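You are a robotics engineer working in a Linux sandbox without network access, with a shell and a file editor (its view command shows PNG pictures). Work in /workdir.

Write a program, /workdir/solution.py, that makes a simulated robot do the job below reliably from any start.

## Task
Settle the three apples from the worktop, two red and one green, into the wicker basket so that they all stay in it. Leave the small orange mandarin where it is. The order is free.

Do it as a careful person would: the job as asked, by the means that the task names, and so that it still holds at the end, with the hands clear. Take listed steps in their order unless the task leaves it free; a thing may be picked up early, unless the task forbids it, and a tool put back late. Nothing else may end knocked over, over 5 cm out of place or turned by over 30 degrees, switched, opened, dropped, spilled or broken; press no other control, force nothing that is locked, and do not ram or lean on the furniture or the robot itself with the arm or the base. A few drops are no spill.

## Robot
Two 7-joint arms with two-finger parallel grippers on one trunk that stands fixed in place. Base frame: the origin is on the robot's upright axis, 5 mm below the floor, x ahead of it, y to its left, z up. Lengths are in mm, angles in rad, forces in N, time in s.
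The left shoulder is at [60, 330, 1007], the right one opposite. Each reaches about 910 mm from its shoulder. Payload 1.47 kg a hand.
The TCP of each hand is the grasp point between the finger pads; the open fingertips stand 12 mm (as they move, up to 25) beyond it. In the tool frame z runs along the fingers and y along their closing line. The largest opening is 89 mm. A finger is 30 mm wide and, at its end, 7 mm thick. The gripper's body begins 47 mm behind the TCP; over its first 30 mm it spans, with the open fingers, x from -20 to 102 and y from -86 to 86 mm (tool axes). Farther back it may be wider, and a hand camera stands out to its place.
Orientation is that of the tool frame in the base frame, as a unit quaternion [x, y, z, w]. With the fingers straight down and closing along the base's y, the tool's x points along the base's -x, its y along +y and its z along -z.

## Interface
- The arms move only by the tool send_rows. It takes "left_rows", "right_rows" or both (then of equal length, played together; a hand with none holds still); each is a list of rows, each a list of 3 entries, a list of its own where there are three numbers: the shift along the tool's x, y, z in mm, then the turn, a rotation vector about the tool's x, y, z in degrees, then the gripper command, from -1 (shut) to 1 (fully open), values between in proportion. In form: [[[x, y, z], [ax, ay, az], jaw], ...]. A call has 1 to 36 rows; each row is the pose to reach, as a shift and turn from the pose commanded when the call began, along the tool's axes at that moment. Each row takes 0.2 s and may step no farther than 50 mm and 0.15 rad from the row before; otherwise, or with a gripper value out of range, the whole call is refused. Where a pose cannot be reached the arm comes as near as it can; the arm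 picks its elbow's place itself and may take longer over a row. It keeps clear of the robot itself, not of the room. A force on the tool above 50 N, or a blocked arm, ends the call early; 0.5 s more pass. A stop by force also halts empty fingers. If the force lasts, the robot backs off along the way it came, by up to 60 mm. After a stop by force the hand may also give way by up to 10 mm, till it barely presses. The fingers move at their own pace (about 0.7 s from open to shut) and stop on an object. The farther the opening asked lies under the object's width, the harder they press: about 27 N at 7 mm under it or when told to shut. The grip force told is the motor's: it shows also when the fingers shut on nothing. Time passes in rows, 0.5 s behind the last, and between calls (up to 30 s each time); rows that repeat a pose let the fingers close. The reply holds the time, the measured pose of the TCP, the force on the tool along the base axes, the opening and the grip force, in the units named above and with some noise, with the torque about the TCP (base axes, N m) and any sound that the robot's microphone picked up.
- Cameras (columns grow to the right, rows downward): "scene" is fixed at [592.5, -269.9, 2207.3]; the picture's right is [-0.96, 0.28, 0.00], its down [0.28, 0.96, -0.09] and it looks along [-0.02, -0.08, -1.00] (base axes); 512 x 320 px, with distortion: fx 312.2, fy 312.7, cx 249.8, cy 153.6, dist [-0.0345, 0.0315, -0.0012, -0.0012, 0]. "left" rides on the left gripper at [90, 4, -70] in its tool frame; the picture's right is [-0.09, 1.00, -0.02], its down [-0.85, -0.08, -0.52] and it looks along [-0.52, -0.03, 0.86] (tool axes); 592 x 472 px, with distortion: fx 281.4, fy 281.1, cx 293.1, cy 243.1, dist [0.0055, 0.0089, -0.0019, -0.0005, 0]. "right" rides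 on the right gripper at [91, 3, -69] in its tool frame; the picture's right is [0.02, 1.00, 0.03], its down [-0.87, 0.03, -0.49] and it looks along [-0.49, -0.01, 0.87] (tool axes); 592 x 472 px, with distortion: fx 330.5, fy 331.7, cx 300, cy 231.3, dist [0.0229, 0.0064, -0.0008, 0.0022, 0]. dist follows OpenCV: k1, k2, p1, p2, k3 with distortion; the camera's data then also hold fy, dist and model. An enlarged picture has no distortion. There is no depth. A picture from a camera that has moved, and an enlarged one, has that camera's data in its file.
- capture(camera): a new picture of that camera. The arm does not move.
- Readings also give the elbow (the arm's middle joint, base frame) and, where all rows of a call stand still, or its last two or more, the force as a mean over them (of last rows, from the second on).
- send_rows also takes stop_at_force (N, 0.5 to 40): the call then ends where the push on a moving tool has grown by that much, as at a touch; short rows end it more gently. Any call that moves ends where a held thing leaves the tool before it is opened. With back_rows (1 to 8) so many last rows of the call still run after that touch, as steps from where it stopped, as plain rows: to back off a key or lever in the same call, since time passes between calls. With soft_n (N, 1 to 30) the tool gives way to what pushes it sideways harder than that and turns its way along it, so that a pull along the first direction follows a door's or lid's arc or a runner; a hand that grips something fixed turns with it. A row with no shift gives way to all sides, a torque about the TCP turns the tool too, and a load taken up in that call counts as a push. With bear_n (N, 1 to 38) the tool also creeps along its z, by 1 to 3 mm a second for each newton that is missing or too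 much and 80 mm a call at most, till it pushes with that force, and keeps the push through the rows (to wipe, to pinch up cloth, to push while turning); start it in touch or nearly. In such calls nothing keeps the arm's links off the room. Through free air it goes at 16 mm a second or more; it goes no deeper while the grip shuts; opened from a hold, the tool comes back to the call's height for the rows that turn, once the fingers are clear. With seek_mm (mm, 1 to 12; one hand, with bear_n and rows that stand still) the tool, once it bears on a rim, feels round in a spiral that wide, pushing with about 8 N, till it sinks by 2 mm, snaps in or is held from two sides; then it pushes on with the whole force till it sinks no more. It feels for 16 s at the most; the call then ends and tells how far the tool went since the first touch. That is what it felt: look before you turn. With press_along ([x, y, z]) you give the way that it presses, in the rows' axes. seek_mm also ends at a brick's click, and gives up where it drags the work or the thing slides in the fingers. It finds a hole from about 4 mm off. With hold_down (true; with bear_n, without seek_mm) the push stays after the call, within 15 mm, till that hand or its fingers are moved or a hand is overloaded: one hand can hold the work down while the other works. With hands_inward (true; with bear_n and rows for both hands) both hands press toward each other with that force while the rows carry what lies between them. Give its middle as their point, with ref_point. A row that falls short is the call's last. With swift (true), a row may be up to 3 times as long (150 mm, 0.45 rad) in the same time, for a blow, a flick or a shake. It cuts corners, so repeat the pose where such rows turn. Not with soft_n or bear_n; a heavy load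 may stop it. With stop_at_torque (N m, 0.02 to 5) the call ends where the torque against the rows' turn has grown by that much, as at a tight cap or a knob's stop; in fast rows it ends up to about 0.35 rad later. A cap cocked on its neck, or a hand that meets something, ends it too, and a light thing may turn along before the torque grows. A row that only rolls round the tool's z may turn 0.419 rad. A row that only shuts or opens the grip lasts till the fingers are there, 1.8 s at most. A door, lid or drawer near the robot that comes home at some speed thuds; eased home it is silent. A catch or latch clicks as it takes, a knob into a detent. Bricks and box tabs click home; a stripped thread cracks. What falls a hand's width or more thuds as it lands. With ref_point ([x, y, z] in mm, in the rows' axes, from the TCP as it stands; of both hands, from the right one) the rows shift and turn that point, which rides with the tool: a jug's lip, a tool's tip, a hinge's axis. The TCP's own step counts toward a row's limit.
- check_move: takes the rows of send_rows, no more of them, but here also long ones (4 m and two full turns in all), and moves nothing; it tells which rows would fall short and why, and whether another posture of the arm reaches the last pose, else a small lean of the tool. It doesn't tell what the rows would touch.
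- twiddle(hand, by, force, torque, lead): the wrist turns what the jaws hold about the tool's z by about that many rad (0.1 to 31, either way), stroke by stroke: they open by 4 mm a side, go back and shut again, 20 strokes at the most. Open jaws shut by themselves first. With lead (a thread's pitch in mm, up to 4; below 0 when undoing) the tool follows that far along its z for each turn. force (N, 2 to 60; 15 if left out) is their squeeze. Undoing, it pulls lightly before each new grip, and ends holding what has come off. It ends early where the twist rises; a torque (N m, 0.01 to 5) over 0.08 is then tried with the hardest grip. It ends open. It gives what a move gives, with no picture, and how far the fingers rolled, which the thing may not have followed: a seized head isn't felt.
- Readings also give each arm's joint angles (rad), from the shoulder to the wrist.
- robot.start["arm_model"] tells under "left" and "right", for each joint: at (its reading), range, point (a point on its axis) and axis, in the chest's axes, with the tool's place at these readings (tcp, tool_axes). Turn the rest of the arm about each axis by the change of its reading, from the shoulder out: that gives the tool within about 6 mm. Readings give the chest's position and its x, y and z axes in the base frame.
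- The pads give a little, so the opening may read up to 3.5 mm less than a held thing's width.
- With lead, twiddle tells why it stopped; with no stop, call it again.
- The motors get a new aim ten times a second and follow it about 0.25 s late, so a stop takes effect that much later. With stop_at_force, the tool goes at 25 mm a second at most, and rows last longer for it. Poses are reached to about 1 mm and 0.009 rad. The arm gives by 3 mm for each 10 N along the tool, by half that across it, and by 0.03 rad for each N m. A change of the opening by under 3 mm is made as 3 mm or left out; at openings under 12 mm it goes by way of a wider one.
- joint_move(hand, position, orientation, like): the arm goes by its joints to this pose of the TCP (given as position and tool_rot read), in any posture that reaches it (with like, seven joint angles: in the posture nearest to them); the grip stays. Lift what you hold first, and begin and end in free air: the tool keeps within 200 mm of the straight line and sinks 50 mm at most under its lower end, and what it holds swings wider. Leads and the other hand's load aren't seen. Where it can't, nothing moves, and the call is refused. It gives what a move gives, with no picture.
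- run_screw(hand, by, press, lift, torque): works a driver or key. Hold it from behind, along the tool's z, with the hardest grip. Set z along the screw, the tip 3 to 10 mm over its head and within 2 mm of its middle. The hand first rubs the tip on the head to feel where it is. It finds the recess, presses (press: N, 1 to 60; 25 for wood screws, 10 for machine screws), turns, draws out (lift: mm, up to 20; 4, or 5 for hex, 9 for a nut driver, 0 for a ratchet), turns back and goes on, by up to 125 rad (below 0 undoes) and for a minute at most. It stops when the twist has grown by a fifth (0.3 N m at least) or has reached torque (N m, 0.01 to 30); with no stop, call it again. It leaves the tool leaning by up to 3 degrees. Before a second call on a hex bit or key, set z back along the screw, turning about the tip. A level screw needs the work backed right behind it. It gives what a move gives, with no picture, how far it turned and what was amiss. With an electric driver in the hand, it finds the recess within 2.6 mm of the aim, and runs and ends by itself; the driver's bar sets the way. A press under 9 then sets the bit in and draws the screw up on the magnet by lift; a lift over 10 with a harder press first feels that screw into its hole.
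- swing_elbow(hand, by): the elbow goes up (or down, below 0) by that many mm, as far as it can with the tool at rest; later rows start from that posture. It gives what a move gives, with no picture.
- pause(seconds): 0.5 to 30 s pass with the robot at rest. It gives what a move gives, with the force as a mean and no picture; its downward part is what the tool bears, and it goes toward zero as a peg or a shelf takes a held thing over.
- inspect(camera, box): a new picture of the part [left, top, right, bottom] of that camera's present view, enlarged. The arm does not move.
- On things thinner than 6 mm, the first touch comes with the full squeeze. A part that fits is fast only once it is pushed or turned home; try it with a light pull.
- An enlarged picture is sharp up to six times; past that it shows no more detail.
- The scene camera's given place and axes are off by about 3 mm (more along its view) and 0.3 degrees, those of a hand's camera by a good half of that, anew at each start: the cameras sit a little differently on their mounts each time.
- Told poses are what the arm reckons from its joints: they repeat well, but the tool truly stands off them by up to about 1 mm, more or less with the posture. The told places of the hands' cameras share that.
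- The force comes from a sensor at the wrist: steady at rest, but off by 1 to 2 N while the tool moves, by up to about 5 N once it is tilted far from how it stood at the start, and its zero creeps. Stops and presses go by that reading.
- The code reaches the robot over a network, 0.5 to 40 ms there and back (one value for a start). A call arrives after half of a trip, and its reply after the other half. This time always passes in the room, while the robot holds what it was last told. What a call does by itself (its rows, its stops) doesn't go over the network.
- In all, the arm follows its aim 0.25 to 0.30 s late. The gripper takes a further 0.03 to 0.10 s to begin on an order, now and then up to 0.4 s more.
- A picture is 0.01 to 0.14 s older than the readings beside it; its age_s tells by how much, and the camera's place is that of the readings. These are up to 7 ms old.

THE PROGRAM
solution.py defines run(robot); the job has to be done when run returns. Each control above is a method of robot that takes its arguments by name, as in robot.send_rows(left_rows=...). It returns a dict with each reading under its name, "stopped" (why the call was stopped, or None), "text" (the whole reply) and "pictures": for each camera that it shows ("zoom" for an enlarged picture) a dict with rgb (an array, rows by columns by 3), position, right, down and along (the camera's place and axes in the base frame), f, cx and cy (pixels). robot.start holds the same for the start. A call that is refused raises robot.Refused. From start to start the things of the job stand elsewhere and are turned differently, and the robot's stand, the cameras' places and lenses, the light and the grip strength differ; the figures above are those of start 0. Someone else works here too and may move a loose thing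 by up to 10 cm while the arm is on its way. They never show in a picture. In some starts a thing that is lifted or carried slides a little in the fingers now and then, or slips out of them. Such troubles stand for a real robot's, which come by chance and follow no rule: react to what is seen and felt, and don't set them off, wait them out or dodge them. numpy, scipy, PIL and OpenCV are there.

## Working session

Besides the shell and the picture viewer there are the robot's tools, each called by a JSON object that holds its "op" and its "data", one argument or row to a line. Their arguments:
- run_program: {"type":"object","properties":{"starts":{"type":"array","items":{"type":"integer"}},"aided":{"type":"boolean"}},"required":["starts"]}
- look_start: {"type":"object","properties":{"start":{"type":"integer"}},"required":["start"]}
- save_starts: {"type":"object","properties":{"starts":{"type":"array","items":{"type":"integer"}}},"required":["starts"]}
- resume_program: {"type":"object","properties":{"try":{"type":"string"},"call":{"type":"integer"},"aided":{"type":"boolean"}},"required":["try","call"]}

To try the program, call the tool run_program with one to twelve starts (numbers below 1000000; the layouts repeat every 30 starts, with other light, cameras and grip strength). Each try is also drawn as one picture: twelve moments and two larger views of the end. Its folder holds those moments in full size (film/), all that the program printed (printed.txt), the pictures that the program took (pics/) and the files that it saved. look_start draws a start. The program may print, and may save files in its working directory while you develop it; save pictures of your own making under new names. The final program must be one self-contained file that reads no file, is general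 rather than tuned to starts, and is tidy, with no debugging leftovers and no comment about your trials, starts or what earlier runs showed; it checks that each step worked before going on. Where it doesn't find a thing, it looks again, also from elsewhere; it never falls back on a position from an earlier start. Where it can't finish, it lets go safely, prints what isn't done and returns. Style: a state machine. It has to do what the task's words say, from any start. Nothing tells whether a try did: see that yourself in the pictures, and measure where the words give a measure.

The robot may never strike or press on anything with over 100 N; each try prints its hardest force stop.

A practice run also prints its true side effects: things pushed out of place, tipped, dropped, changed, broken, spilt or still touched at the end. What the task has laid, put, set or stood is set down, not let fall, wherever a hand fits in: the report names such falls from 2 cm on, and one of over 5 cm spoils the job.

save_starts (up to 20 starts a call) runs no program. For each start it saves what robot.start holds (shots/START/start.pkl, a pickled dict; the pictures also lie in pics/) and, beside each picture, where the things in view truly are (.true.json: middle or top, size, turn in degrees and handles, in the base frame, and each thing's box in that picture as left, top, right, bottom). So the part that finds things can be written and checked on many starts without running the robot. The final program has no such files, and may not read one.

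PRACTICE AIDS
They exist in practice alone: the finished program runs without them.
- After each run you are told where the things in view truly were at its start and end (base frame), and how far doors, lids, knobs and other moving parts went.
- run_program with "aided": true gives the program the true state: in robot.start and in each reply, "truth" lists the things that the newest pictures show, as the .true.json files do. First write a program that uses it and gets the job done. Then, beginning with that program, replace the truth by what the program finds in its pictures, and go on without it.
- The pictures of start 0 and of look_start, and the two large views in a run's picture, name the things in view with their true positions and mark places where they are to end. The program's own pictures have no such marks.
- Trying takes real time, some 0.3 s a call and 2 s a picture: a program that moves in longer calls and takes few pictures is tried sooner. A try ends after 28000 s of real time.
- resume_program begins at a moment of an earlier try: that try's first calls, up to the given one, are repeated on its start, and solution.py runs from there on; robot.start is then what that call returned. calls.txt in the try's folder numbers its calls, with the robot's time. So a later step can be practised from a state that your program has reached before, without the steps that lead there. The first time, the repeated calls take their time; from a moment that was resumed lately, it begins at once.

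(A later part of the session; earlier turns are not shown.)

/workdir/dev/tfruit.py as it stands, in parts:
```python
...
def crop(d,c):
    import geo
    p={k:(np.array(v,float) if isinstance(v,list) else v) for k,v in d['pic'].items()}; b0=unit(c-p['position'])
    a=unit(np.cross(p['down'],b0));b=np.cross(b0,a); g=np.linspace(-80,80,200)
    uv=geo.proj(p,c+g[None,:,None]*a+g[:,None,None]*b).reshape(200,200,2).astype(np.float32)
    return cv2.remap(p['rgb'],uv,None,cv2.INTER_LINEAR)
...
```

{"op": "run_program", "data": {
  "starts": [3000,3001,3002,3003,3004,3005,3006,3007,3008,3009]
}}

```text
start 3000: the program ran to its end; ended at 153 s after 71 calls; force stops 0; side effects: none; picture: runs/036_start3000/film.png
truly, at the start (base frame, mm): apple middle [636.0, -217.0, 954.0], turned -175.0 degrees; wicker basket middle [669.0, -653.0, 1015.0], turned 98.0 degrees; apple middle [601.0, 3.0, 955.0], turned -110.0 degrees; apple middle [427.0, -311.0, 947.0], turned 111.0 degrees; kitchen scale tare button middle [492.0, 325.0, 961.0], slid to -0.0 (shut 0.0, open 2.0); spread tub middle [566.0, 386.0, 991.0], turned -90.0 degrees; coffee button middle [708.0, 389.0, 1197.0], slid to -0.0 (shut 0.0, open 3.0); crumpled foil middle [620.0, 216.0, 1046.0], turned -86.0 degrees; wipes packet middle [439.0, -528.0, 940.0], turned -87.0 degrees; kitchen scale middle [551.0, 386.0, 938.0], turned -90.0 degrees
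truly, at the end (base frame, mm): apple middle [643.0, -734.0, 956.0], turned 174.0 degrees; wicker basket middle [669.0, -653.0, 1015.0], turned 98.0 degrees; apple middle [629.0, -571.0, 953.0], turned 158.0 degrees; apple middle [703.0, -648.0, 952.0], turned 119.0 degrees; wipes packet middle [439.0, -528.0, 940.0], turned -87.0 degrees; kitchen scale tare button middle [492.0, 325.0, 961.0], slid to -0.0 (shut 0.0, open 2.0); spread tub middle [566.0, 386.0, 991.0], turned -90.0 degrees
truly, parts that move: kitchen scale tare button slides from 0 (shut) to 2 (open) mm: -0 at the start, -0 to -0 on the way, -0 at the end; coffee button slides from 0 (shut) to 3 (open) mm: -0 at the start, -0 to -0 on the way, -0 at the end; filter basket slides from 0 (shut) to 125 (open) mm: 0 at the start, 0 to 0 on the way, 0 at the end; coffee maker switch turns from 0 (shut) to 22 (open) degrees: 0 at the start, 0 to 0 on the way, 0 at the end
All three apples are seen lying in the basket.

start 3001: the program ran to its end; ended at 154 s after 71 calls; force stops 0; side effects: none; picture: runs/036_start3001/film.png
truly, at the start (base frame, mm): apple middle [628.0, -28.0, 960.0], turned 77.0 degrees; wicker basket middle [605.0, -682.0, 1017.0], turned -109.0 degrees; apple middle [648.0, -237.0, 960.0], turned -128.0 degrees; apple middle [475.0, -213.0, 952.0], turned -18.0 degrees; kitchen scale tare button middle [548.0, 319.0, 966.0], slid to -0.0 (shut 0.0, open 2.0); spread tub middle [626.0, 374.0, 996.0], turned -95.0 degrees; crumpled foil middle [666.0, 199.0, 1051.0], turned -91.0 degrees; kitchen scale middle [612.0, 375.0, 942.0], turned -95.0 degrees; foil trays box middle [666.0, 199.0, 972.0], turned -91.0 degrees; raisins pack middle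 [585.0, 133.0, 946.0], turned 82.0 degrees; pod drawer middle [801.0, 373.0, 1121.0], slid to 0.0 (shut 0.0, open 85.0); stick whisk middle [773.0, 491.0, 1062.0], turned -95.0 degrees; wafers pack middle [740.0, 126.0, 1004.0], turned -85.0 degrees; empty water bottle middle [665.0, 581.0, 960.0], turned -95.0 degrees
truly, at the end (base frame, mm): apple middle [620.0, -603.0, 958.0], turned -16.0 degrees; wicker basket middle [605.0, -682.0, 1017.0], turned -109.0 degrees; apple middle [567.0, -749.0, 959.0], turned -113.0 degrees; apple middle [654.0, -691.0, 958.0], turned -48.0 degrees; wipes packet middle [420.0, -530.0, 945.0], turned 88.0 degrees; kitchen scale tare button middle [548.0, 319.0, 966.0], slid to -0.0 (shut 0.0, open 2.0); mandarin middle [443.0, -23.0, 942.0], turned -119.0 degrees; spread tub middle [626.0, 374.0, 996.0], turned -95.0 degrees
truly, parts that move: kitchen scale tare button slides from 0 (shut) to 2 (open) mm: -0 at the start, -0 to -0 on the way, -0 at the end; pod drawer slides from 0 (shut) to 85 (open) mm: 0 at the start, 0 to 0 on the way, 0 at the end; filter basket slides from 0 (shut) to 125 (open) mm: 0 at the start, 0 to 0 on the way, 0 at the end
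All three apples are seen lying in the basket.

start 3002: the program ran to its end; ended at 168 s after 74 calls; force stops 0; side effects: none; picture: runs/036_start3002/film.png
truly, at the start (base frame, mm): apple middle [828.0, -20.0, 946.0], turned -125.0 degrees; wicker basket middle [677.0, -670.0, 1008.0], turned -106.0 degrees; apple middle [700.0, -188.0, 947.0], turned -163.0 degrees; apple middle [454.0, -182.0, 939.0], turned -150.0 degrees; whisk switch middle [665.0, 548.0, 1158.0], turned to 0.0 degrees (shut 0.0, open 22.0); coffee button middle [705.0, 423.0, 1190.0], slid to -0.0 (shut 0.0, open 3.0); spread tub middle [564.0, 412.0, 984.0], turned -87.0 degrees; kitchen scale tare button middle [494.0, 347.0, 954.0], slid to -0.0 (shut 0.0, open 2.0); stick whisk middle [692.0, 549.0, 1050.0], turned -87.0 degrees; kitchen scale middle [549.0, 411.0, 930.0], turned -87.0 degrees; crumpled foil middle [628.0, 245.0, 1039.0], turned -83.0 degrees; juice glass middle [759.0, 366.0, 1394.0], turned -87.0 degrees; pod drawer middle [736.0, 436.0, 1109.0], slid to 0.0 (shut 0.0, open 85.0)
truly, at the end (base frame, mm): apple middle [693.0, -612.0, 948.0], turned -173.0 degrees; wicker basket middle [677.0, -670.0, 1008.0], turned -106.0 degrees; apple middle [658.0, -746.0, 945.0], turned -108.0 degrees; apple middle [731.0, -672.0, 944.0], turned -148.0 degrees; wipes packet middle [487.0, -508.0, 931.0], turned -84.0 degrees; kitchen scale tare button middle [494.0, 347.0, 954.0], slid to -0.0 (shut 0.0, open 2.0); spread tub middle [564.0, 412.0, 984.0], turned -87.0 degrees
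truly, parts that move: whisk switch turns from 0 (shut) to 22 (open) degrees: 0 at the start, 0 to 0 on the way, 0 at the end; coffee button slides from 0 (shut) to 3 (open) mm: -0 at the start, -0 to -0 on the way, -0 at the end; kitchen scale tare button slides from 0 (shut) to 2 (open) mm: -0 at the start, -0 to -0 on the way, -0 at the end; pod drawer slides from 0 (shut) to 85 (open) mm: 0 at the start, 0 to 0 on the way, 0 at the end; filter basket slides from 0 (shut) to 125 (open) mm: 0 at the start, 0 to 0 on the way, 0 at the end
All three apples are seen lying in the basket.

start 3003: the program ran to its end; ended at 156 s after 71 calls; force stops 0; side effects: none; picture: runs/036_start3003/film.png
truly, at the start (base frame, mm): apple middle [633.0, -36.0, 953.0], turned 7.0 degrees; wicker basket middle [706.0, -656.0, 1012.0], turned -95.0 degrees; apple middle [683.0, -209.0, 954.0], turned -128.0 degrees; apple middle [548.0, -367.0, 946.0], turned -61.0 degrees; mandarin middle [412.0, -2.0, 937.0], turned -97.0 degrees; raisins pack middle [538.0, 125.0, 970.0], turned -92.0 degrees; crumpled foil middle [608.0, 203.0, 1046.0], turned -82.0 degrees
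truly, at the end (base frame, mm): apple middle [687.0, -579.0, 951.0], turned -87.0 degrees; wicker basket middle [706.0, -655.0, 1012.0], turned -95.0 degrees; apple middle [685.0, -727.0, 952.0], turned -148.0 degrees; apple middle [757.0, -650.0, 951.0], turned 7.0 degrees; wipes packet middle [480.0, -553.0, 939.0], turned -83.0 degrees; kitchen scale tare button middle [472.0, 302.0, 961.0], slid to -0.0 (shut 0.0, open 2.0); spread tub middle [541.0, 369.0, 991.0], turned -86.0 degrees; coffee button middle [682.0, 382.0, 1197.0], slid to -0.0 (shut 0.0, open 3.0); mandarin middle [412.0, -2.0, 937.0], turned -97.0 degrees; kitchen scale middle [526.0, 368.0, 937.0], turned -86.0 degrees; crumpled foil middle [608.0, 203.0, 1046.0], turned -82.0 degrees
truly, parts that move: kitchen scale tare button slides from 0 (shut) to 2 (open) mm: -0 at the start, -0 to -0 on the way, -0 at the end; coffee button slides from 0 (shut) to 3 (open) mm: -0 at the start, -0 to -0 on the way, -0 at the end; filter basket slides from 0 (shut) to 125 (open) mm: 0 at the start, 0 to 0 on the way, 0 at the end
All three apples are seen lying in the basket.

start 3004: the program ran to its end; ended at 165 s after 73 calls; force stops 0; side effects: none; picture: runs/036_start3004/film.png
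truly, at the start (base frame, mm): apple middle [761.0, -21.0, 944.0], turned 136.0 degrees; wicker basket middle [723.0, -603.0, 1010.0], turned -85.0 degrees; apple middle [724.0, -121.0, 945.0], turned 23.0 degrees; apple middle [520.0, -224.0, 937.0], turned 40.0 degrees; mandarin middle [501.0, 125.0, 928.0], turned -71.0 degrees
truly, at the end (base frame, mm): apple middle [731.0, -548.0, 945.0], turned 42.0 degrees; wicker basket middle [723.0, -603.0, 1010.0], turned -85.0 degrees; apple middle [720.0, -622.0, 945.0], turned -109.0 degrees; apple middle [774.0, -662.0, 943.0], turned 119.0 degrees; wipes packet middle [521.0, -466.0, 929.0], turned -84.0 degrees; kitchen scale tare button middle [527.0, 389.0, 952.0], slid to -0.0 (shut 0.0, open 2.0)
truly, parts that move: kitchen scale tare button slides from 0 (shut) to 2 (open) mm: -0 at the start, -0 to -0 on the way, -0 at the end; filter basket slides from 0 (shut) to 125 (open) mm: 0 at the start, 0 to 0 on the way, 0 at the end
All three apples are seen lying in the basket.

start 3005: the program ran to its end; ended at 153 s after 71 calls; force stops 0; side effects: none; picture: runs/036_start3005/film.png
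truly, at the start (base frame, mm): apple middle [608.0, -105.0, 950.0], turned -79.0 degrees; wicker basket middle [683.0, -618.0, 1008.0], turned 75.0 degrees; apple middle [646.0, -221.0, 950.0], turned 109.0 degrees; apple middle [438.0, -257.0, 942.0], turned 148.0 degrees; mandarin middle [467.0, -33.0, 934.0], turned -96.0 degrees; wipes packet middle [422.0, -530.0, 934.0], turned -89.0 degrees; raisins pack middle [556.0, 137.0, 968.0], turned -98.0 degrees
truly, at the end (base frame, mm): apple middle [639.0, -696.0, 947.0], turned -86.0 degrees; wicker basket middle [683.0, -618.0, 1008.0], turned 75.0 degrees; apple middle [685.0, -532.0, 953.0], turned 89.0 degrees; apple middle [722.0, -624.0, 947.0], turned 134.0 degrees; wipes packet middle [422.0, -530.0, 934.0], turned -89.0 degrees; kitchen scale tare button middle [510.0, 320.0, 958.0], slid to -0.0 (shut 0.0, open 2.0); mandarin middle [467.0, -33.0, 934.0], turned -96.0 degrees
truly, parts that move: kitchen scale tare button slides from 0 (shut) to 2 (open) mm: -0 at the start, -0 to -0 on the way, -0 at the end; filter basket slides from 0 (shut) to 125 (open) mm: 0 at the start, 0 to 0 on the way, 0 at the end
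All three apples are seen lying in the basket.

start 3006: the program ran to its end; ended at 172 s after 79 calls; force stops 0; side effects: none; picture: runs/036_start3006/film.png
truly, at the start (base frame, mm): apple middle [667.0, -220.0, 945.0], turned -139.0 degrees; wicker basket middle [766.0, -630.0, 1005.0], turned 92.0 degrees; apple middle [850.0, -17.0, 945.0], turned -177.0 degrees; apple middle [550.0, -281.0, 937.0], turned 17.0 degrees; mandarin middle [488.0, 11.0, 928.0], turned -116.0 degrees
truly, at the end (base frame, mm): apple middle [716.0, -634.0, 943.0], turned -139.0 degrees; wicker basket middle [764.0, -633.0, 1005.0], turned 92.0 degrees; apple middle [780.0, -570.0, 947.0], turned -158.0 degrees; apple middle [779.0, -704.0, 943.0], turned -26.0 degrees; wipes packet middle [503.0, -553.0, 931.0], turned -86.0 degrees; kitchen scale tare button middle [533.0, 301.0, 951.0], slid to -0.0 (shut 0.0, open 2.0)
truly, parts that move: kitchen scale tare button slides from 0 (shut) to 2 (open) mm: -0 at the start, -0 to -0 on the way, -0 at the end; filter basket slides from 0 (shut) to 125 (open) mm: 0 at the start, 0 to 0 on the way, 0 at the end; pod drawer slides from 0 (shut) to 85 (open) mm: 0 at the start, 0 to 0 on the way, 0 at the end
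All three apples are seen lying in the basket.

start 3007: the program ran to its end; ended at 157 s after 72 calls; force stops 0; side effects: none; picture: runs/036_start3007/film.png
truly, at the start (base frame, mm): apple middle [624.0, -286.0, 958.0], turned -4.0 degrees; wicker basket middle [656.0, -733.0, 1020.0], turned -99.0 degrees; apple middle [591.0, -116.0, 959.0], turned -127.0 degrees; apple middle [472.0, -309.0, 950.0], turned -51.0 degrees; kitchen scale tare button middle [546.0, 239.0, 965.0], slid to -0.0 (shut 0.0, open 2.0); spread tub middle [626.0, 291.0, 995.0], turned -97.0 degrees
truly, at the end (base frame, mm): apple middle [700.0, -744.0, 956.0], turned -42.0 degrees; wicker basket middle [656.0, -733.0, 1020.0], turned -100.0 degrees; apple middle [657.0, -653.0, 957.0], turned 124.0 degrees; apple middle [625.0, -800.0, 956.0], turned -36.0 degrees; mandarin middle [450.0, -84.0, 941.0], turned -128.0 degrees; wipes packet middle [394.0, -606.0, 944.0], turned 86.0 degrees
truly, parts that move: kitchen scale tare button slides from 0 (shut) to 2 (open) mm: -0 at the start, -0 to -0 on the way, -0 at the end; filter basket slides from 0 (shut) to 125 (open) mm: 0 at the start, 0 to 0 on the way, 0 at the end
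All three apples are seen lying in the basket.

start 3008: the program ran to its end; ended at 167 s after 74 calls; force stops 0; side effects: none; picture: runs/036_start3008/film.png
truly, at the start (base frame, mm): apple middle [752.0, -15.0, 951.0], turned 42.0 degrees; wicker basket middle [662.0, -696.0, 1006.0], turned -84.0 degrees; apple middle [613.0, -273.0, 951.0], turned 52.0 degrees; apple middle [454.0, -330.0, 943.0], turned -3.0 degrees; mandarin middle [442.0, -122.0, 932.0], turned -100.0 degrees; raisins pack middle [542.0, 69.0, 971.0], turned -98.0 degrees; crumpled foil middle [619.0, 139.0, 1041.0], turned -88.0 degrees; milk jug middle [753.0, -63.0, 1407.0], turned -82.0 degrees
truly, at the end (base frame, mm): apple middle [655.0, -656.0, 951.0], turned -135.0 degrees; wicker basket middle [662.0, -696.0, 1006.0], turned -84.0 degrees; apple middle [710.0, -698.0, 949.0], turned -26.0 degrees; apple middle [664.0, -782.0, 948.0], turned 78.0 degrees; mandarin middle [442.0, -122.0, 932.0], turned -100.0 degrees; wipes packet middle [412.0, -599.0, 934.0], turned -89.0 degrees; kitchen scale tare button middle [495.0, 252.0, 956.0], slid to -0.0 (shut 0.0, open 2.0); spread tub middle [571.0, 311.0, 986.0], turned -92.0 degrees
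truly, parts that move: kitchen scale tare button slides from 0 (shut) to 2 (open) mm: -0 at the start, -0 to -0 on the way, -0 at the end; filter basket slides from 0 (shut) to 125 (open) mm: 0 at the start, 0 to 0 on the way, 0 at the end; coffee maker switch turns from 0 (shut) to 22 (open) degrees: 0 at the start, 0 to 0 on the way, 0 at the end; pod drawer slides from 0 (shut) to 85 (open) mm: 0 at the start, 0 to 0 on the way, 0 at the end
All three apples are seen lying in the basket.

start 3009: the program ran to its end; ended at 162 s after 74 calls; force stops 0; side effects: none; picture: runs/036_start3009/film.png
truly, at the start (base frame, mm): apple middle [784.0, -76.0, 954.0], turned -17.0 degrees; wicker basket middle [730.0, -549.0, 1011.0], turned -71.0 degrees; apple middle [617.0, -176.0, 954.0], turned -116.0 degrees; apple middle [434.0, -281.0, 946.0], turned -58.0 degrees; whisk switch middle [638.0, 566.0, 1165.0], turned to 0.0 degrees (shut 0.0, open 22.0); coffee button middle [679.0, 442.0, 1196.0], slid to -0.0 (shut 0.0, open 3.0); spread tub middle [538.0, 430.0, 990.0], turned -86.0 degrees; kitchen scale tare button middle [469.0, 364.0, 960.0], slid to -0.0 (shut 0.0, open 2.0); stick whisk middle [665.0, 568.0, 1056.0], turned -86.0 degrees; kitchen scale middle [523.0, 429.0, 937.0], turned -86.0 degrees; crumpled foil middle [604.0, 264.0, 1045.0], turned -82.0 degrees; pod drawer middle [710.0, 456.0, 1115.0], slid to 0.0 (shut 0.0, open 85.0)
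truly, at the end (base frame, mm): apple middle [707.0, -501.0, 954.0], turned 54.0 degrees; wicker basket middle [730.0, -549.0, 1011.0], turned -71.0 degrees; apple middle [763.0, -538.0, 952.0], turned 80.0 degrees; apple middle [771.0, -621.0, 952.0], turned 63.0 degrees; wipes packet middle [471.0, -491.0, 940.0], turned -83.0 degrees; kitchen scale tare button middle [469.0, 364.0, 960.0], slid to -0.0 (shut 0.0, open 2.0); spread tub middle [538.0, 430.0, 990.0], turned -86.0 degrees; crumpled foil middle [604.0, 264.0, 1045.0], turned -82.0 degrees; coffee button middle [679.0, 442.0, 1196.0], slid to -0.0 (shut 0.0, open 3.0); raisins pack middle [533.0, 186.0, 972.0], turned -92.0 degrees
truly, parts that move: whisk switch turns from 0 (shut) to 22 (open) degrees: 0 at the start, 0 to 0 on the way, 0 at the end; coffee button slides from 0 (shut) to 3 (open) mm: -0 at the start, -0 to -0 on the way, -0 at the end; kitchen scale tare button slides from 0 (shut) to 2 (open) mm: -0 at the start, -0 to -0 on the way, -0 at the end; pod drawer slides from 0 (shut) to 85 (open) mm: 0 at the start, 0 to 0 on the way, 0 at the end; filter basket slides from 0 (shut) to 125 (open) mm: 0 at the start, 0 to 0 on the way, 0 at the end
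All three apples are seen lying in the basket.
```

{"op": "run_program", "data": {
  "starts": [3010,3011,3012,3013,3014,3015,3016,3017,3018,3019]
}}

```text
start 3010: the program ran to its end; ended at 160 s after 72 calls; force stops 0; side effects: none; picture: runs/037_start3010/film.png
truly, at the start (base frame, mm): apple middle [687.0, -163.0, 938.0], turned 0.0 degrees; wicker basket middle [739.0, -585.0, 1002.0], turned -97.0 degrees; apple middle [735.0, -70.0, 939.0], turned -83.0 degrees; apple middle [457.0, -304.0, 930.0], turned 8.0 degrees; mandarin middle [484.0, 30.0, 922.0], turned -89.0 degrees
truly, at the end (base frame, mm): apple middle [719.0, -662.0, 936.0], turned 4.0 degrees; wicker basket middle [739.0, -585.0, 1002.0], turned -97.0 degrees; apple middle [728.0, -496.0, 941.0], turned 157.0 degrees; apple middle [787.0, -583.0, 936.0], turned 80.0 degrees; wipes packet middle [474.0, -501.0, 922.0], turned -86.0 degrees; kitchen scale tare button middle [510.0, 354.0, 946.0], slid to -0.0 (shut 0.0, open 2.0)
truly, parts that move: kitchen scale tare button slides from 0 (shut) to 2 (open) mm: -0 at the start, -0 to -0 on the way, -0 at the end; filter basket slides from 0 (shut) to 125 (open) mm: 0 at the start, 0 to 0 on the way, 0 at the end
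All three apples are seen lying in the basket.

start 3011: the program ran to its end; ended at 163 s after 73 calls; force stops 0; side effects: none; picture: runs/037_start3011/film.png
truly, at the start (base frame, mm): apple middle [671.0, -129.0, 943.0], turned -111.0 degrees; wicker basket middle [591.0, -721.0, 1003.0], turned -91.0 degrees; apple middle [676.0, -258.0, 943.0], turned 151.0 degrees; apple middle [416.0, -167.0, 935.0], turned -134.0 degrees; mandarin middle [437.0, -60.0, 924.0], turned -91.0 degrees; wipes packet middle [408.0, -555.0, 927.0], turned -92.0 degrees; raisins pack middle [513.0, 120.0, 919.0], turned -56.0 degrees
truly, at the end (base frame, mm): apple middle [576.0, -647.0, 941.0], turned 164.0 degrees; wicker basket middle [590.0, -722.0, 1003.0], turned -91.0 degrees; apple middle [632.0, -734.0, 941.0], turned -134.0 degrees; apple middle [571.0, -808.0, 941.0], turned -137.0 degrees; wipes packet middle [408.0, -555.0, 927.0], turned -92.0 degrees; mandarin middle [437.0, -60.0, 924.0], turned -91.0 degrees; kitchen scale tare button middle [534.0, 291.0, 948.0], slid to -0.0 (shut 0.0, open 2.0)
truly, parts that move: kitchen scale tare button slides from 0 (shut) to 2 (open) mm: -0 at the start, -0 to -0 on the way, -0 at the end; filter basket slides from 0 (shut) to 125 (open) mm: 0 at the start, 0 to 0 on the way, 0 at the end
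All three apples are seen lying in the basket.

start 3012: the program ran to its end; ended at 154 s after 71 calls; force stops 0; side effects: none; picture: runs/037_start3012/film.png
truly, at the start (base frame, mm): apple middle [682.0, -230.0, 959.0], turned 121.0 degrees; wicker basket middle [697.0, -629.0, 1018.0], turned -116.0 degrees; apple middle [679.0, -51.0, 959.0], turned 95.0 degrees; apple middle [489.0, -209.0, 951.0], turned -94.0 degrees; mandarin middle [490.0, -80.0, 941.0], turned -86.0 degrees; raisins pack middle [571.0, 115.0, 978.0], turned -93.0 degrees
truly, at the end (base frame, mm): apple middle [665.0, -710.0, 957.0], turned 130.0 degrees; wicker basket middle [697.0, -629.0, 1018.0], turned -116.0 degrees; apple middle [741.0, -547.0, 957.0], turned -25.0 degrees; apple middle [741.0, -650.0, 957.0], turned -109.0 degrees; wipes packet middle [425.0, -551.0, 942.0], turned -93.0 degrees; mandarin middle [490.0, -80.0, 941.0], turned -86.0 degrees
truly, parts that move: filter basket slides from 0 (shut) to 125 (open) mm: 0 at the start, 0 to 0 on the way, 0 at the end; coffee maker switch turns from 0 (shut) to 22 (open) degrees: 0 at the start, 0 to 0 on the way, 0 at the end; kitchen scale tare button slides from 0 (shut) to 2 (open) mm: -0 at the start, -0 to -0 on the way, -0 at the end
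All three apples are seen lying in the basket.

start 3013: the program ran to its end; ended at 159 s after 72 calls; force stops 0; side effects: none; picture: runs/037_start3013/film.png
truly, at the start (base frame, mm): apple middle [632.0, -135.0, 941.0], turned 53.0 degrees; wicker basket middle [598.0, -791.0, 1003.0], turned -87.0 degrees; apple middle [595.0, -358.0, 941.0], turned -103.0 degrees; apple middle [450.0, -334.0, 934.0], turned -151.0 degrees; whisk switch middle [680.0, 402.0, 1152.0], turned to 0.0 degrees (shut 0.0, open 22.0); kitchen scale tare button middle [490.0, 219.0, 948.0], slid to -0.0 (shut 0.0, open 2.0); spread tub middle [566.0, 277.0, 978.0], turned -93.0 degrees; stick whisk middle [707.0, 401.0, 1044.0], turned -93.0 degrees; kitchen scale middle [551.0, 278.0, 924.0], turned -93.0 degrees; crumpled foil middle [613.0, 105.0, 1033.0], turned -89.0 degrees
truly, at the end (base frame, mm): apple middle [577.0, -712.0, 939.0], turned -49.0 degrees; wicker basket middle [598.0, -791.0, 1003.0], turned -87.0 degrees; apple middle [577.0, -863.0, 940.0], turned -78.0 degrees; apple middle [645.0, -793.0, 939.0], turned 115.0 degrees; mandarin middle [426.0, -64.0, 925.0], turned -148.0 degrees; wipes packet middle [400.0, -631.0, 927.0], turned -90.0 degrees; kitchen scale tare button middle [490.0, 219.0, 948.0], slid to -0.0 (shut 0.0, open 2.0); spread tub middle [566.0, 277.0, 978.0], turned -93.0 degrees; whisk switch middle [680.0, 402.0, 1152.0], turned to 0.0 degrees (shut 0.0, open 22.0)
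truly, parts that move: whisk switch turns from 0 (shut) to 22 (open) degrees: 0 at the start, 0 to 0 on the way, 0 at the end; kitchen scale tare button slides from 0 (shut) to 2 (open) mm: -0 at the start, -0 to -0 on the way, -0 at the end; filter basket slides from 0 (shut) to 125 (open) mm: 0 at the start, 0 to 0 on the way, 0 at the end; coffee maker switch turns from 0 (shut) to 22 (open) degrees: 0 at the start, 0 to 0 on the way, 0 at the end
All three apples are seen lying in the basket.

start 3014: the program ran to its end; ended at 158 s after 72 calls; force stops 0; side effects: none; picture: runs/037_start3014/film.png
truly, at the start (base frame, mm): apple middle [608.0, 62.0, 941.0], turned -81.0 degrees; wicker basket middle [744.0, -446.0, 1008.0], turned -89.0 degrees; apple middle [646.0, -97.0, 941.0], turned -96.0 degrees; apple middle [406.0, -40.0, 933.0], turned 71.0 degrees; raisins pack middle [448.0, 193.0, 962.0], turned -52.0 degrees; mandarin middle [496.0, 59.0, 924.0], turned -102.0 degrees; milk jug middle [734.0, 126.0, 1399.0], turned -73.0 degrees
truly, at the end (base frame, mm): apple middle [699.0, -406.0, 939.0], turned -116.0 degrees; wicker basket middle [743.0, -446.0, 1008.0], turned -89.0 degrees; apple middle [733.0, -527.0, 940.0], turned -127.0 degrees; apple middle [791.0, -445.0, 939.0], turned 64.0 degrees; wipes packet middle [480.0, -456.0, 924.0], turned -80.0 degrees; kitchen scale tare button middle [431.0, 398.0, 947.0], slid to -0.0 (shut 0.0, open 2.0); crumpled foil middle [571.0, 305.0, 1032.0], turned -79.0 degrees; raisins pack middle [448.0, 193.0, 962.0], turned -52.0 degrees; spread tub middle [496.0, 468.0, 977.0], turned -83.0 degrees
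truly, parts that move: kitchen scale tare button slides from 0 (shut) to 2 (open) mm: -0 at the start, -0 to -0 on the way, -0 at the end; filter basket slides from 0 (shut) to 125 (open) mm: 0 at the start, 0 to 0 on the way, 0 at the end
All three apples are seen lying in the basket.

start 3015: the program ran to its end; ended at 168 s after 74 calls; force stops 0; side effects: none; picture: runs/037_start3015/film.png
truly, at the start (base frame, mm): apple middle [687.0, -214.0, 958.0], turned -41.0 degrees; wicker basket middle [648.0, -678.0, 1016.0], turned -85.0 degrees; apple middle [781.0, -41.0, 959.0], turned -2.0 degrees; apple middle [472.0, -238.0, 951.0], turned -71.0 degrees; kitchen scale tare button middle [495.0, 334.0, 964.0], slid to -0.0 (shut 0.0, open 2.0); spread tub middle [568.0, 396.0, 994.0], turned -90.0 degrees; coffee button middle [710.0, 400.0, 1200.0], slid to -0.0 (shut 0.0, open 3.0); crumpled foil middle [624.0, 226.0, 1049.0], turned -86.0 degrees; whisk switch middle [676.0, 526.0, 1168.0], turned to 0.0 degrees (shut 0.0, open 22.0); kitchen scale middle [553.0, 396.0, 940.0], turned -90.0 degrees; raisins pack middle [550.0, 153.0, 977.0], turned -96.0 degrees
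truly, at the end (base frame, mm): apple middle [609.0, -694.0, 956.0], turned -33.0 degrees; wicker basket middle [648.0, -678.0, 1016.0], turned -85.0 degrees; apple middle [680.0, -608.0, 957.0], turned -175.0 degrees; apple middle [671.0, -761.0, 956.0], turned -31.0 degrees; wipes packet middle [449.0, -520.0, 942.0], turned -87.0 degrees; kitchen scale tare button middle [495.0, 334.0, 964.0], slid to -0.0 (shut 0.0, open 2.0); spread tub middle [568.0, 396.0, 994.0], turned -90.0 degrees
truly, parts that move: kitchen scale tare button slides from 0 (shut) to 2 (open) mm: -0 at the start, -0 to -0 on the way, -0 at the end; coffee button slides from 0 (shut) to 3 (open) mm: -0 at the start, -0 to -0 on the way, -0 at the end; whisk switch turns from 0 (shut) to 22 (open) degrees: 0 at the start, 0 to 0 on the way, 0 at the end; filter basket slides from 0 (shut) to 125 (open) mm: 0 at the start, 0 to 0 on the way, 0 at the end; coffee maker switch turns from 0 (shut) to 22 (open) degrees: 0 at the start, 0 to 0 on the way, 0 at the end
All three apples are seen lying in the basket.

start 3016: the program ran to its end; ended at 160 s after 71 calls; force stops 0; side effects: none; picture: runs/037_start3016/film.png
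truly, at the start (base frame, mm): apple middle [658.0, -223.0, 945.0], turned -134.0 degrees; wicker basket middle [670.0, -613.0, 1008.0], turned -95.0 degrees; apple middle [730.0, 5.0, 946.0], turned -104.0 degrees; apple middle [507.0, -235.0, 938.0], turned -22.0 degrees; mandarin middle [467.0, -45.0, 928.0], turned -116.0 degrees
truly, at the end (base frame, mm): apple middle [644.0, -693.0, 944.0], turned -64.0 degrees; wicker basket middle [670.0, -613.0, 1008.0], turned -95.0 degrees; apple middle [658.0, -529.0, 944.0], turned 178.0 degrees; apple middle [724.0, -620.0, 944.0], turned -40.0 degrees; wipes packet middle [456.0, -524.0, 930.0], turned -90.0 degrees; mandarin middle [467.0, -45.0, 928.0], turned -116.0 degrees
truly, parts that move: filter basket slides from 0 (shut) to 125 (open) mm: 0 at the start, 0 to 0 on the way, 0 at the end; kitchen scale tare button slides from 0 (shut) to 2 (open) mm: -0 at the start, -0 to -0 on the way, -0 at the end
All three apples are seen lying in the basket.

start 3017: the program ran to its end; ended at 160 s after 72 calls; force stops 0; side effects: none; picture: runs/037_start3017/film.png
truly, at the start (base frame, mm): apple middle [679.0, -267.0, 950.0], turned -113.0 degrees; wicker basket middle [617.0, -726.0, 1007.0], turned -101.0 degrees; apple middle [615.0, -76.0, 950.0], turned -108.0 degrees; apple middle [548.0, -407.0, 942.0], turned 131.0 degrees; kitchen scale tare button middle [522.0, 265.0, 958.0], slid to -0.0 (shut 0.0, open 2.0); spread tub middle [598.0, 322.0, 988.0], turned -93.0 degrees; whisk switch middle [713.0, 447.0, 1162.0], turned to 0.0 degrees (shut 0.0, open 22.0); kitchen scale middle [584.0, 323.0, 934.0], turned -93.0 degrees; crumpled foil middle [645.0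, 150.0, 1043.0], turned -89.0 degrees
truly, at the end (base frame, mm): apple middle [618.0, -641.0, 948.0], turned -145.0 degrees; wicker basket middle [617.0, -726.0, 1007.0], turned -101.0 degrees; apple middle [655.0, -741.0, 948.0], turned -150.0 degrees; apple middle [581.0, -804.0, 948.0], turned -163.0 degrees; mandarin middle [476.0, -97.0, 935.0], turned -86.0 degrees; wipes packet middle [428.0, -585.0, 937.0], turned -90.0 degrees; kitchen scale tare button middle [522.0, 265.0, 958.0], slid to -0.0 (shut 0.0, open 2.0)
truly, parts that move: kitchen scale tare button slides from 0 (shut) to 2 (open) mm: -0 at the start, -0 to -0 on the way, -0 at the end; whisk switch turns from 0 (shut) to 22 (open) degrees: 0 at the start, 0 to 0 on the way, 0 at the end; filter basket slides from 0 (shut) to 125 (open) mm: 0 at the start, 0 to 0 on the way, 0 at the end
All three apples are seen lying in the basket.

start 3018: the program ran to its end; ended at 158 s after 71 calls; force stops 0; side effects: none; picture: runs/037_start3018/film.png
truly, at the start (base frame, mm): apple middle [693.0, -181.0, 945.0], turned -75.0 degrees; wicker basket middle [741.0, -627.0, 1003.0], turned -93.0 degrees; apple middle [659.0, -40.0, 945.0], turned 35.0 degrees; apple middle [481.0, -307.0, 937.0], turned 164.0 degrees; mandarin middle [468.0, 73.0, 930.0], turned -111.0 degrees; raisins pack middle [554.0, 167.0, 966.0], turned -89.0 degrees
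truly, at the end (base frame, mm): apple middle [783.0, -629.0, 943.0], turned -72.0 degrees; wicker basket middle [740.0, -629.0, 1003.0], turned -93.0 degrees; apple middle [733.0, -546.0, 944.0], turned -63.0 degrees; apple middle [734.0, -706.0, 943.0], turned 96.0 degrees; wipes packet middle [531.0, -516.0, 931.0], turned 100.0 degrees; kitchen scale tare button middle [479.0, 340.0, 952.0], slid to -0.0 (shut 0.0, open 2.0); spread tub middle [544.0, 410.0, 983.0], turned -83.0 degrees; crumpled foil middle [619.0, 248.0, 1037.0], turned -79.0 degrees; coffee button middle [685.0, 430.0, 1188.0], slid to -0.0 (shut 0.0, open 3.0)
truly, parts that move: kitchen scale tare button slides from 0 (shut) to 2 (open) mm: -0 at the start, -0 to -0 on the way, -0 at the end; coffee button slides from 0 (shut) to 3 (open) mm: -0 at the start, -0 to -0 on the way, -0 at the end; filter basket slides from 0 (shut) to 125 (open) mm: 0 at the start, 0 to 0 on the way, 0 at the end
All three apples are seen lying in the basket.

start 3019: the program ran to its end; ended at 161 s after 71 calls; force stops 0; side effects: none; picture: runs/037_start3019/film.png
truly, at the start (base frame, mm): apple middle [671.0, -129.0, 954.0], turned 133.0 degrees; wicker basket middle [722.0, -550.0, 1013.0], turned 107.0 degrees; apple middle [637.0, 20.0, 954.0], turned 123.0 degrees; apple middle [491.0, -162.0, 946.0], turned -99.0 degrees; mandarin middle [501.0, 75.0, 936.0], turned -57.0 degrees; raisins pack middle [554.0, 208.0, 974.0], turned -93.0 degrees
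truly, at the end (base frame, mm): apple middle [677.0, -574.0, 952.0], turned 87.0 degrees; wicker basket middle [722.0, -550.0, 1013.0], turned 107.0 degrees; apple middle [732.0, -480.0, 952.0], turned -42.0 degrees; apple middle [756.0, -633.0, 952.0], turned -76.0 degrees; wipes packet middle [488.0, -469.0, 938.0], turned -84.0 degrees; kitchen scale tare button middle [490.0, 386.0, 960.0], slid to -0.0 (shut 0.0, open 2.0); crumpled foil middle [624.0, 285.0, 1045.0], turned -83.0 degrees; spread tub middle [559.0, 452.0, 990.0], turned -87.0 degrees
truly, parts that move: kitchen scale tare button slides from 0 (shut) to 2 (open) mm: -0 at the start, -0 to -0 on the way, -0 at the end; filter basket slides from 0 (shut) to 125 (open) mm: 0 at the start, 0 to 0 on the way, 0 at the end
All three apples are seen lying in the basket.
```

View /workdir/runs/036_start3006/film.png

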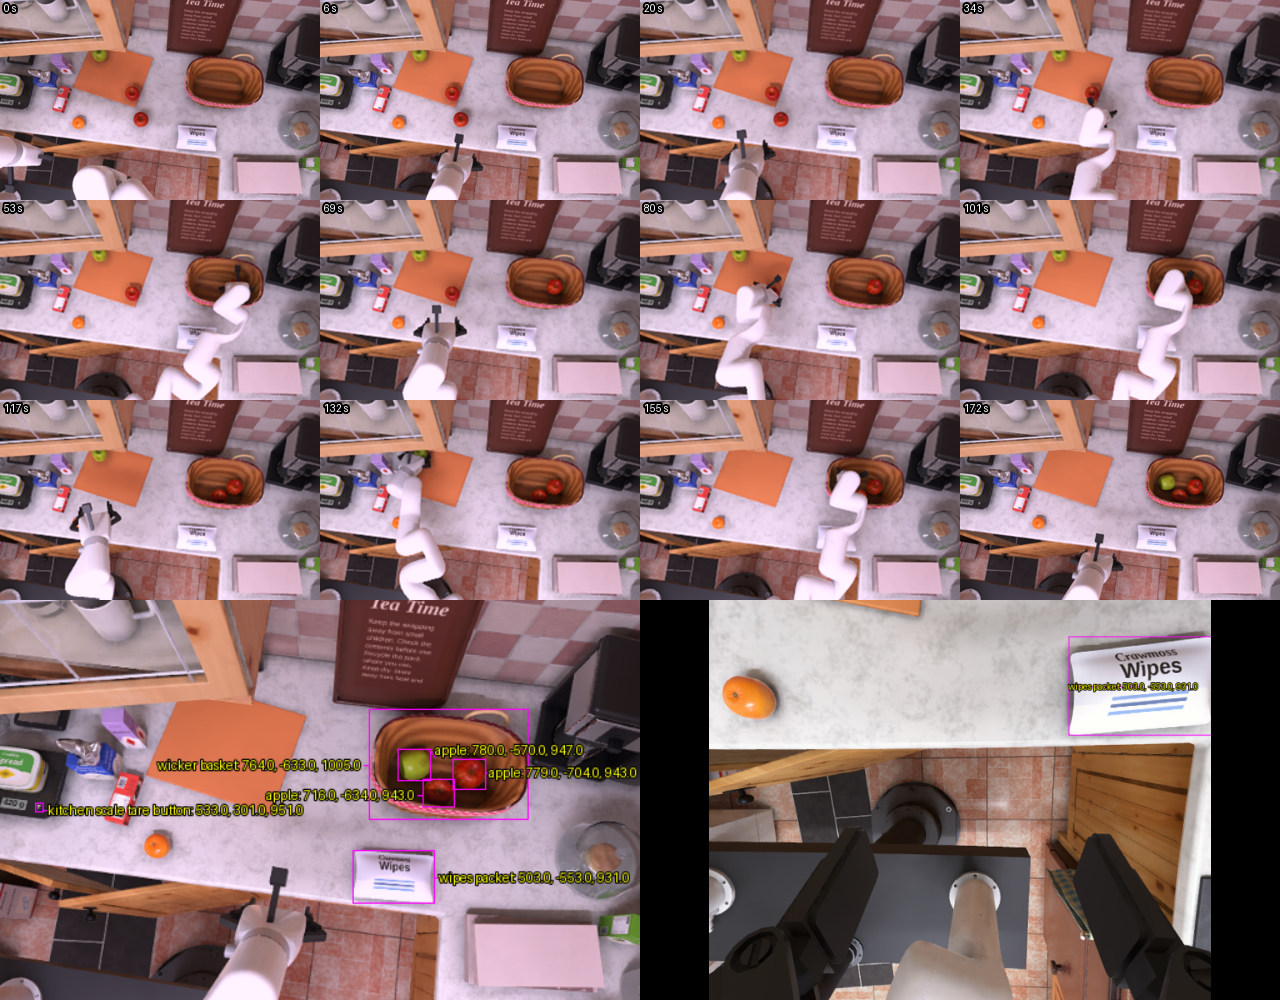

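```bash
cd /workdir && python3 -c "
from PIL import Image, ImageDraw
W=Image.new('RGB',(4*480,3*300))
for i,s in enumerate(range(3010,3020)):
    im=Image.open(f'runs/037_start{s}/film.png').convert('RGB').crop((0,600,640,1000)).resize((480,300))
    ImageDraw.Draw(im).text((4,4),str(s),fill=(255,255,0))
    W.paste(im,((i%4)*480,(i//4)*300))
W.save('dev/final_ends.png')
"; md5sum solution.py; cat runs/03[567]_start*/printed.txt | sort | uniq -c; grep -nE "open\(|pickle|truth|imwrite|np\.load|np\.save" solution.py
```

```text
c67e718a57e1cdb2eed2ab602b6eb7a9  solution.py
     30 All three apples are seen lying in the basket.
```

View /workdir/dev/final_ends.png

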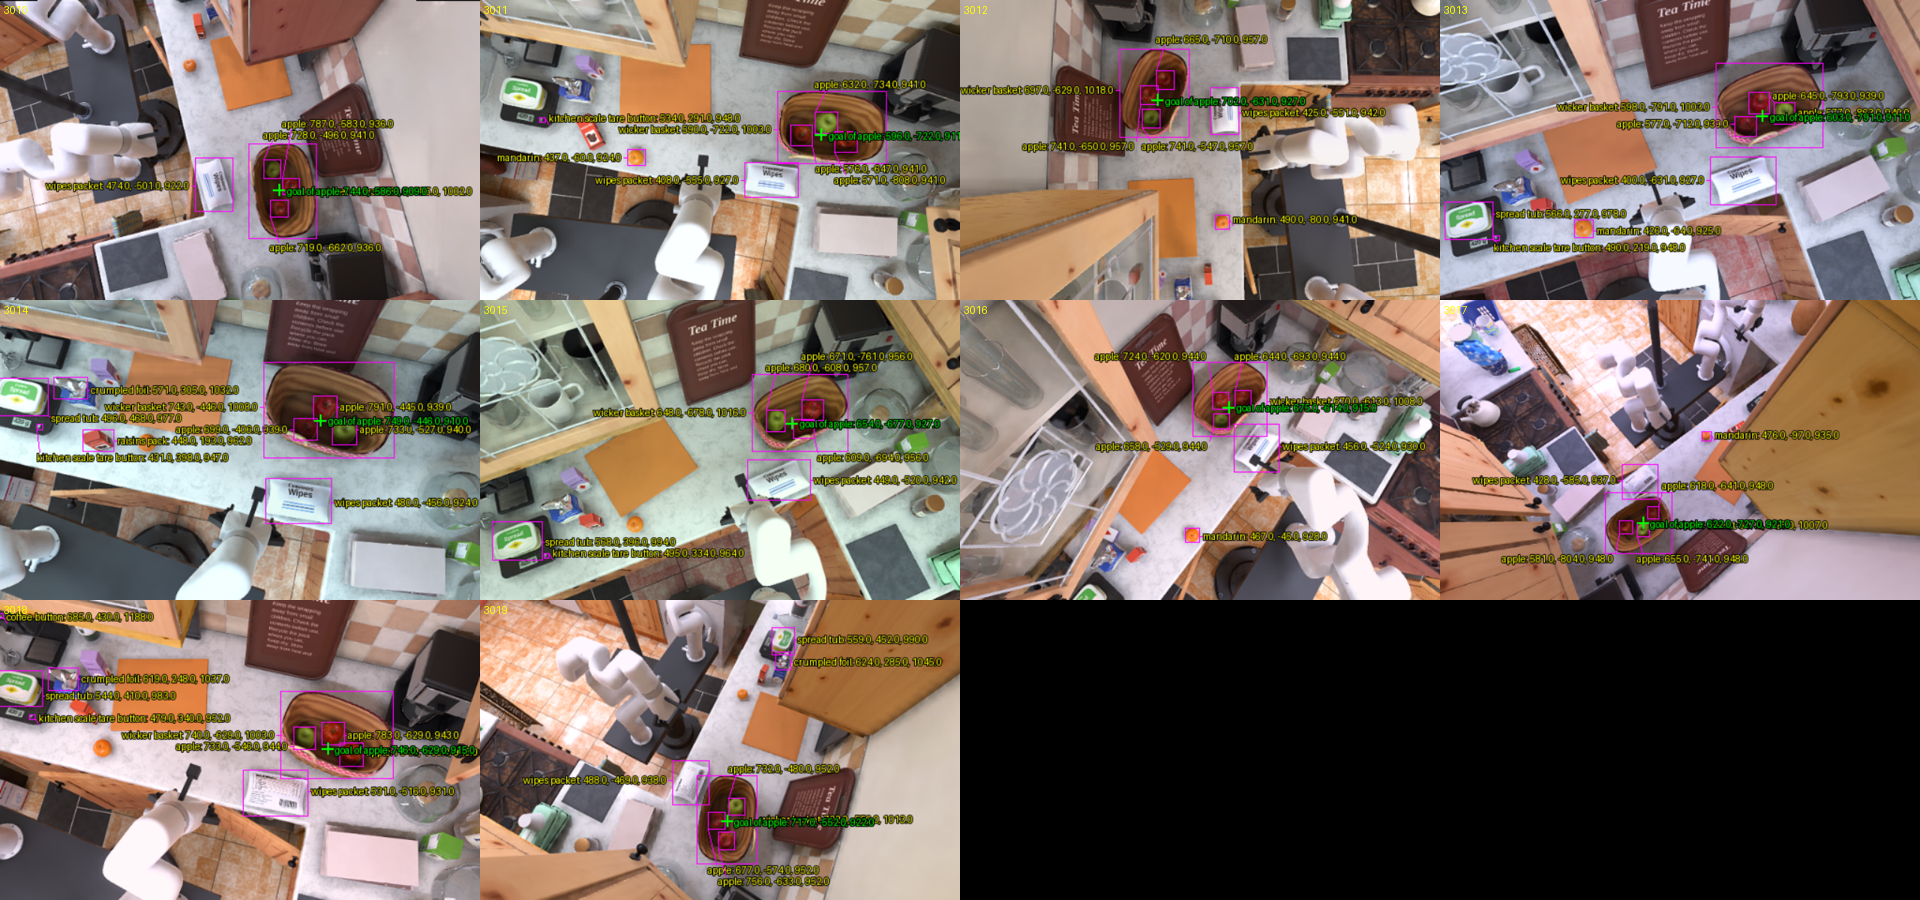

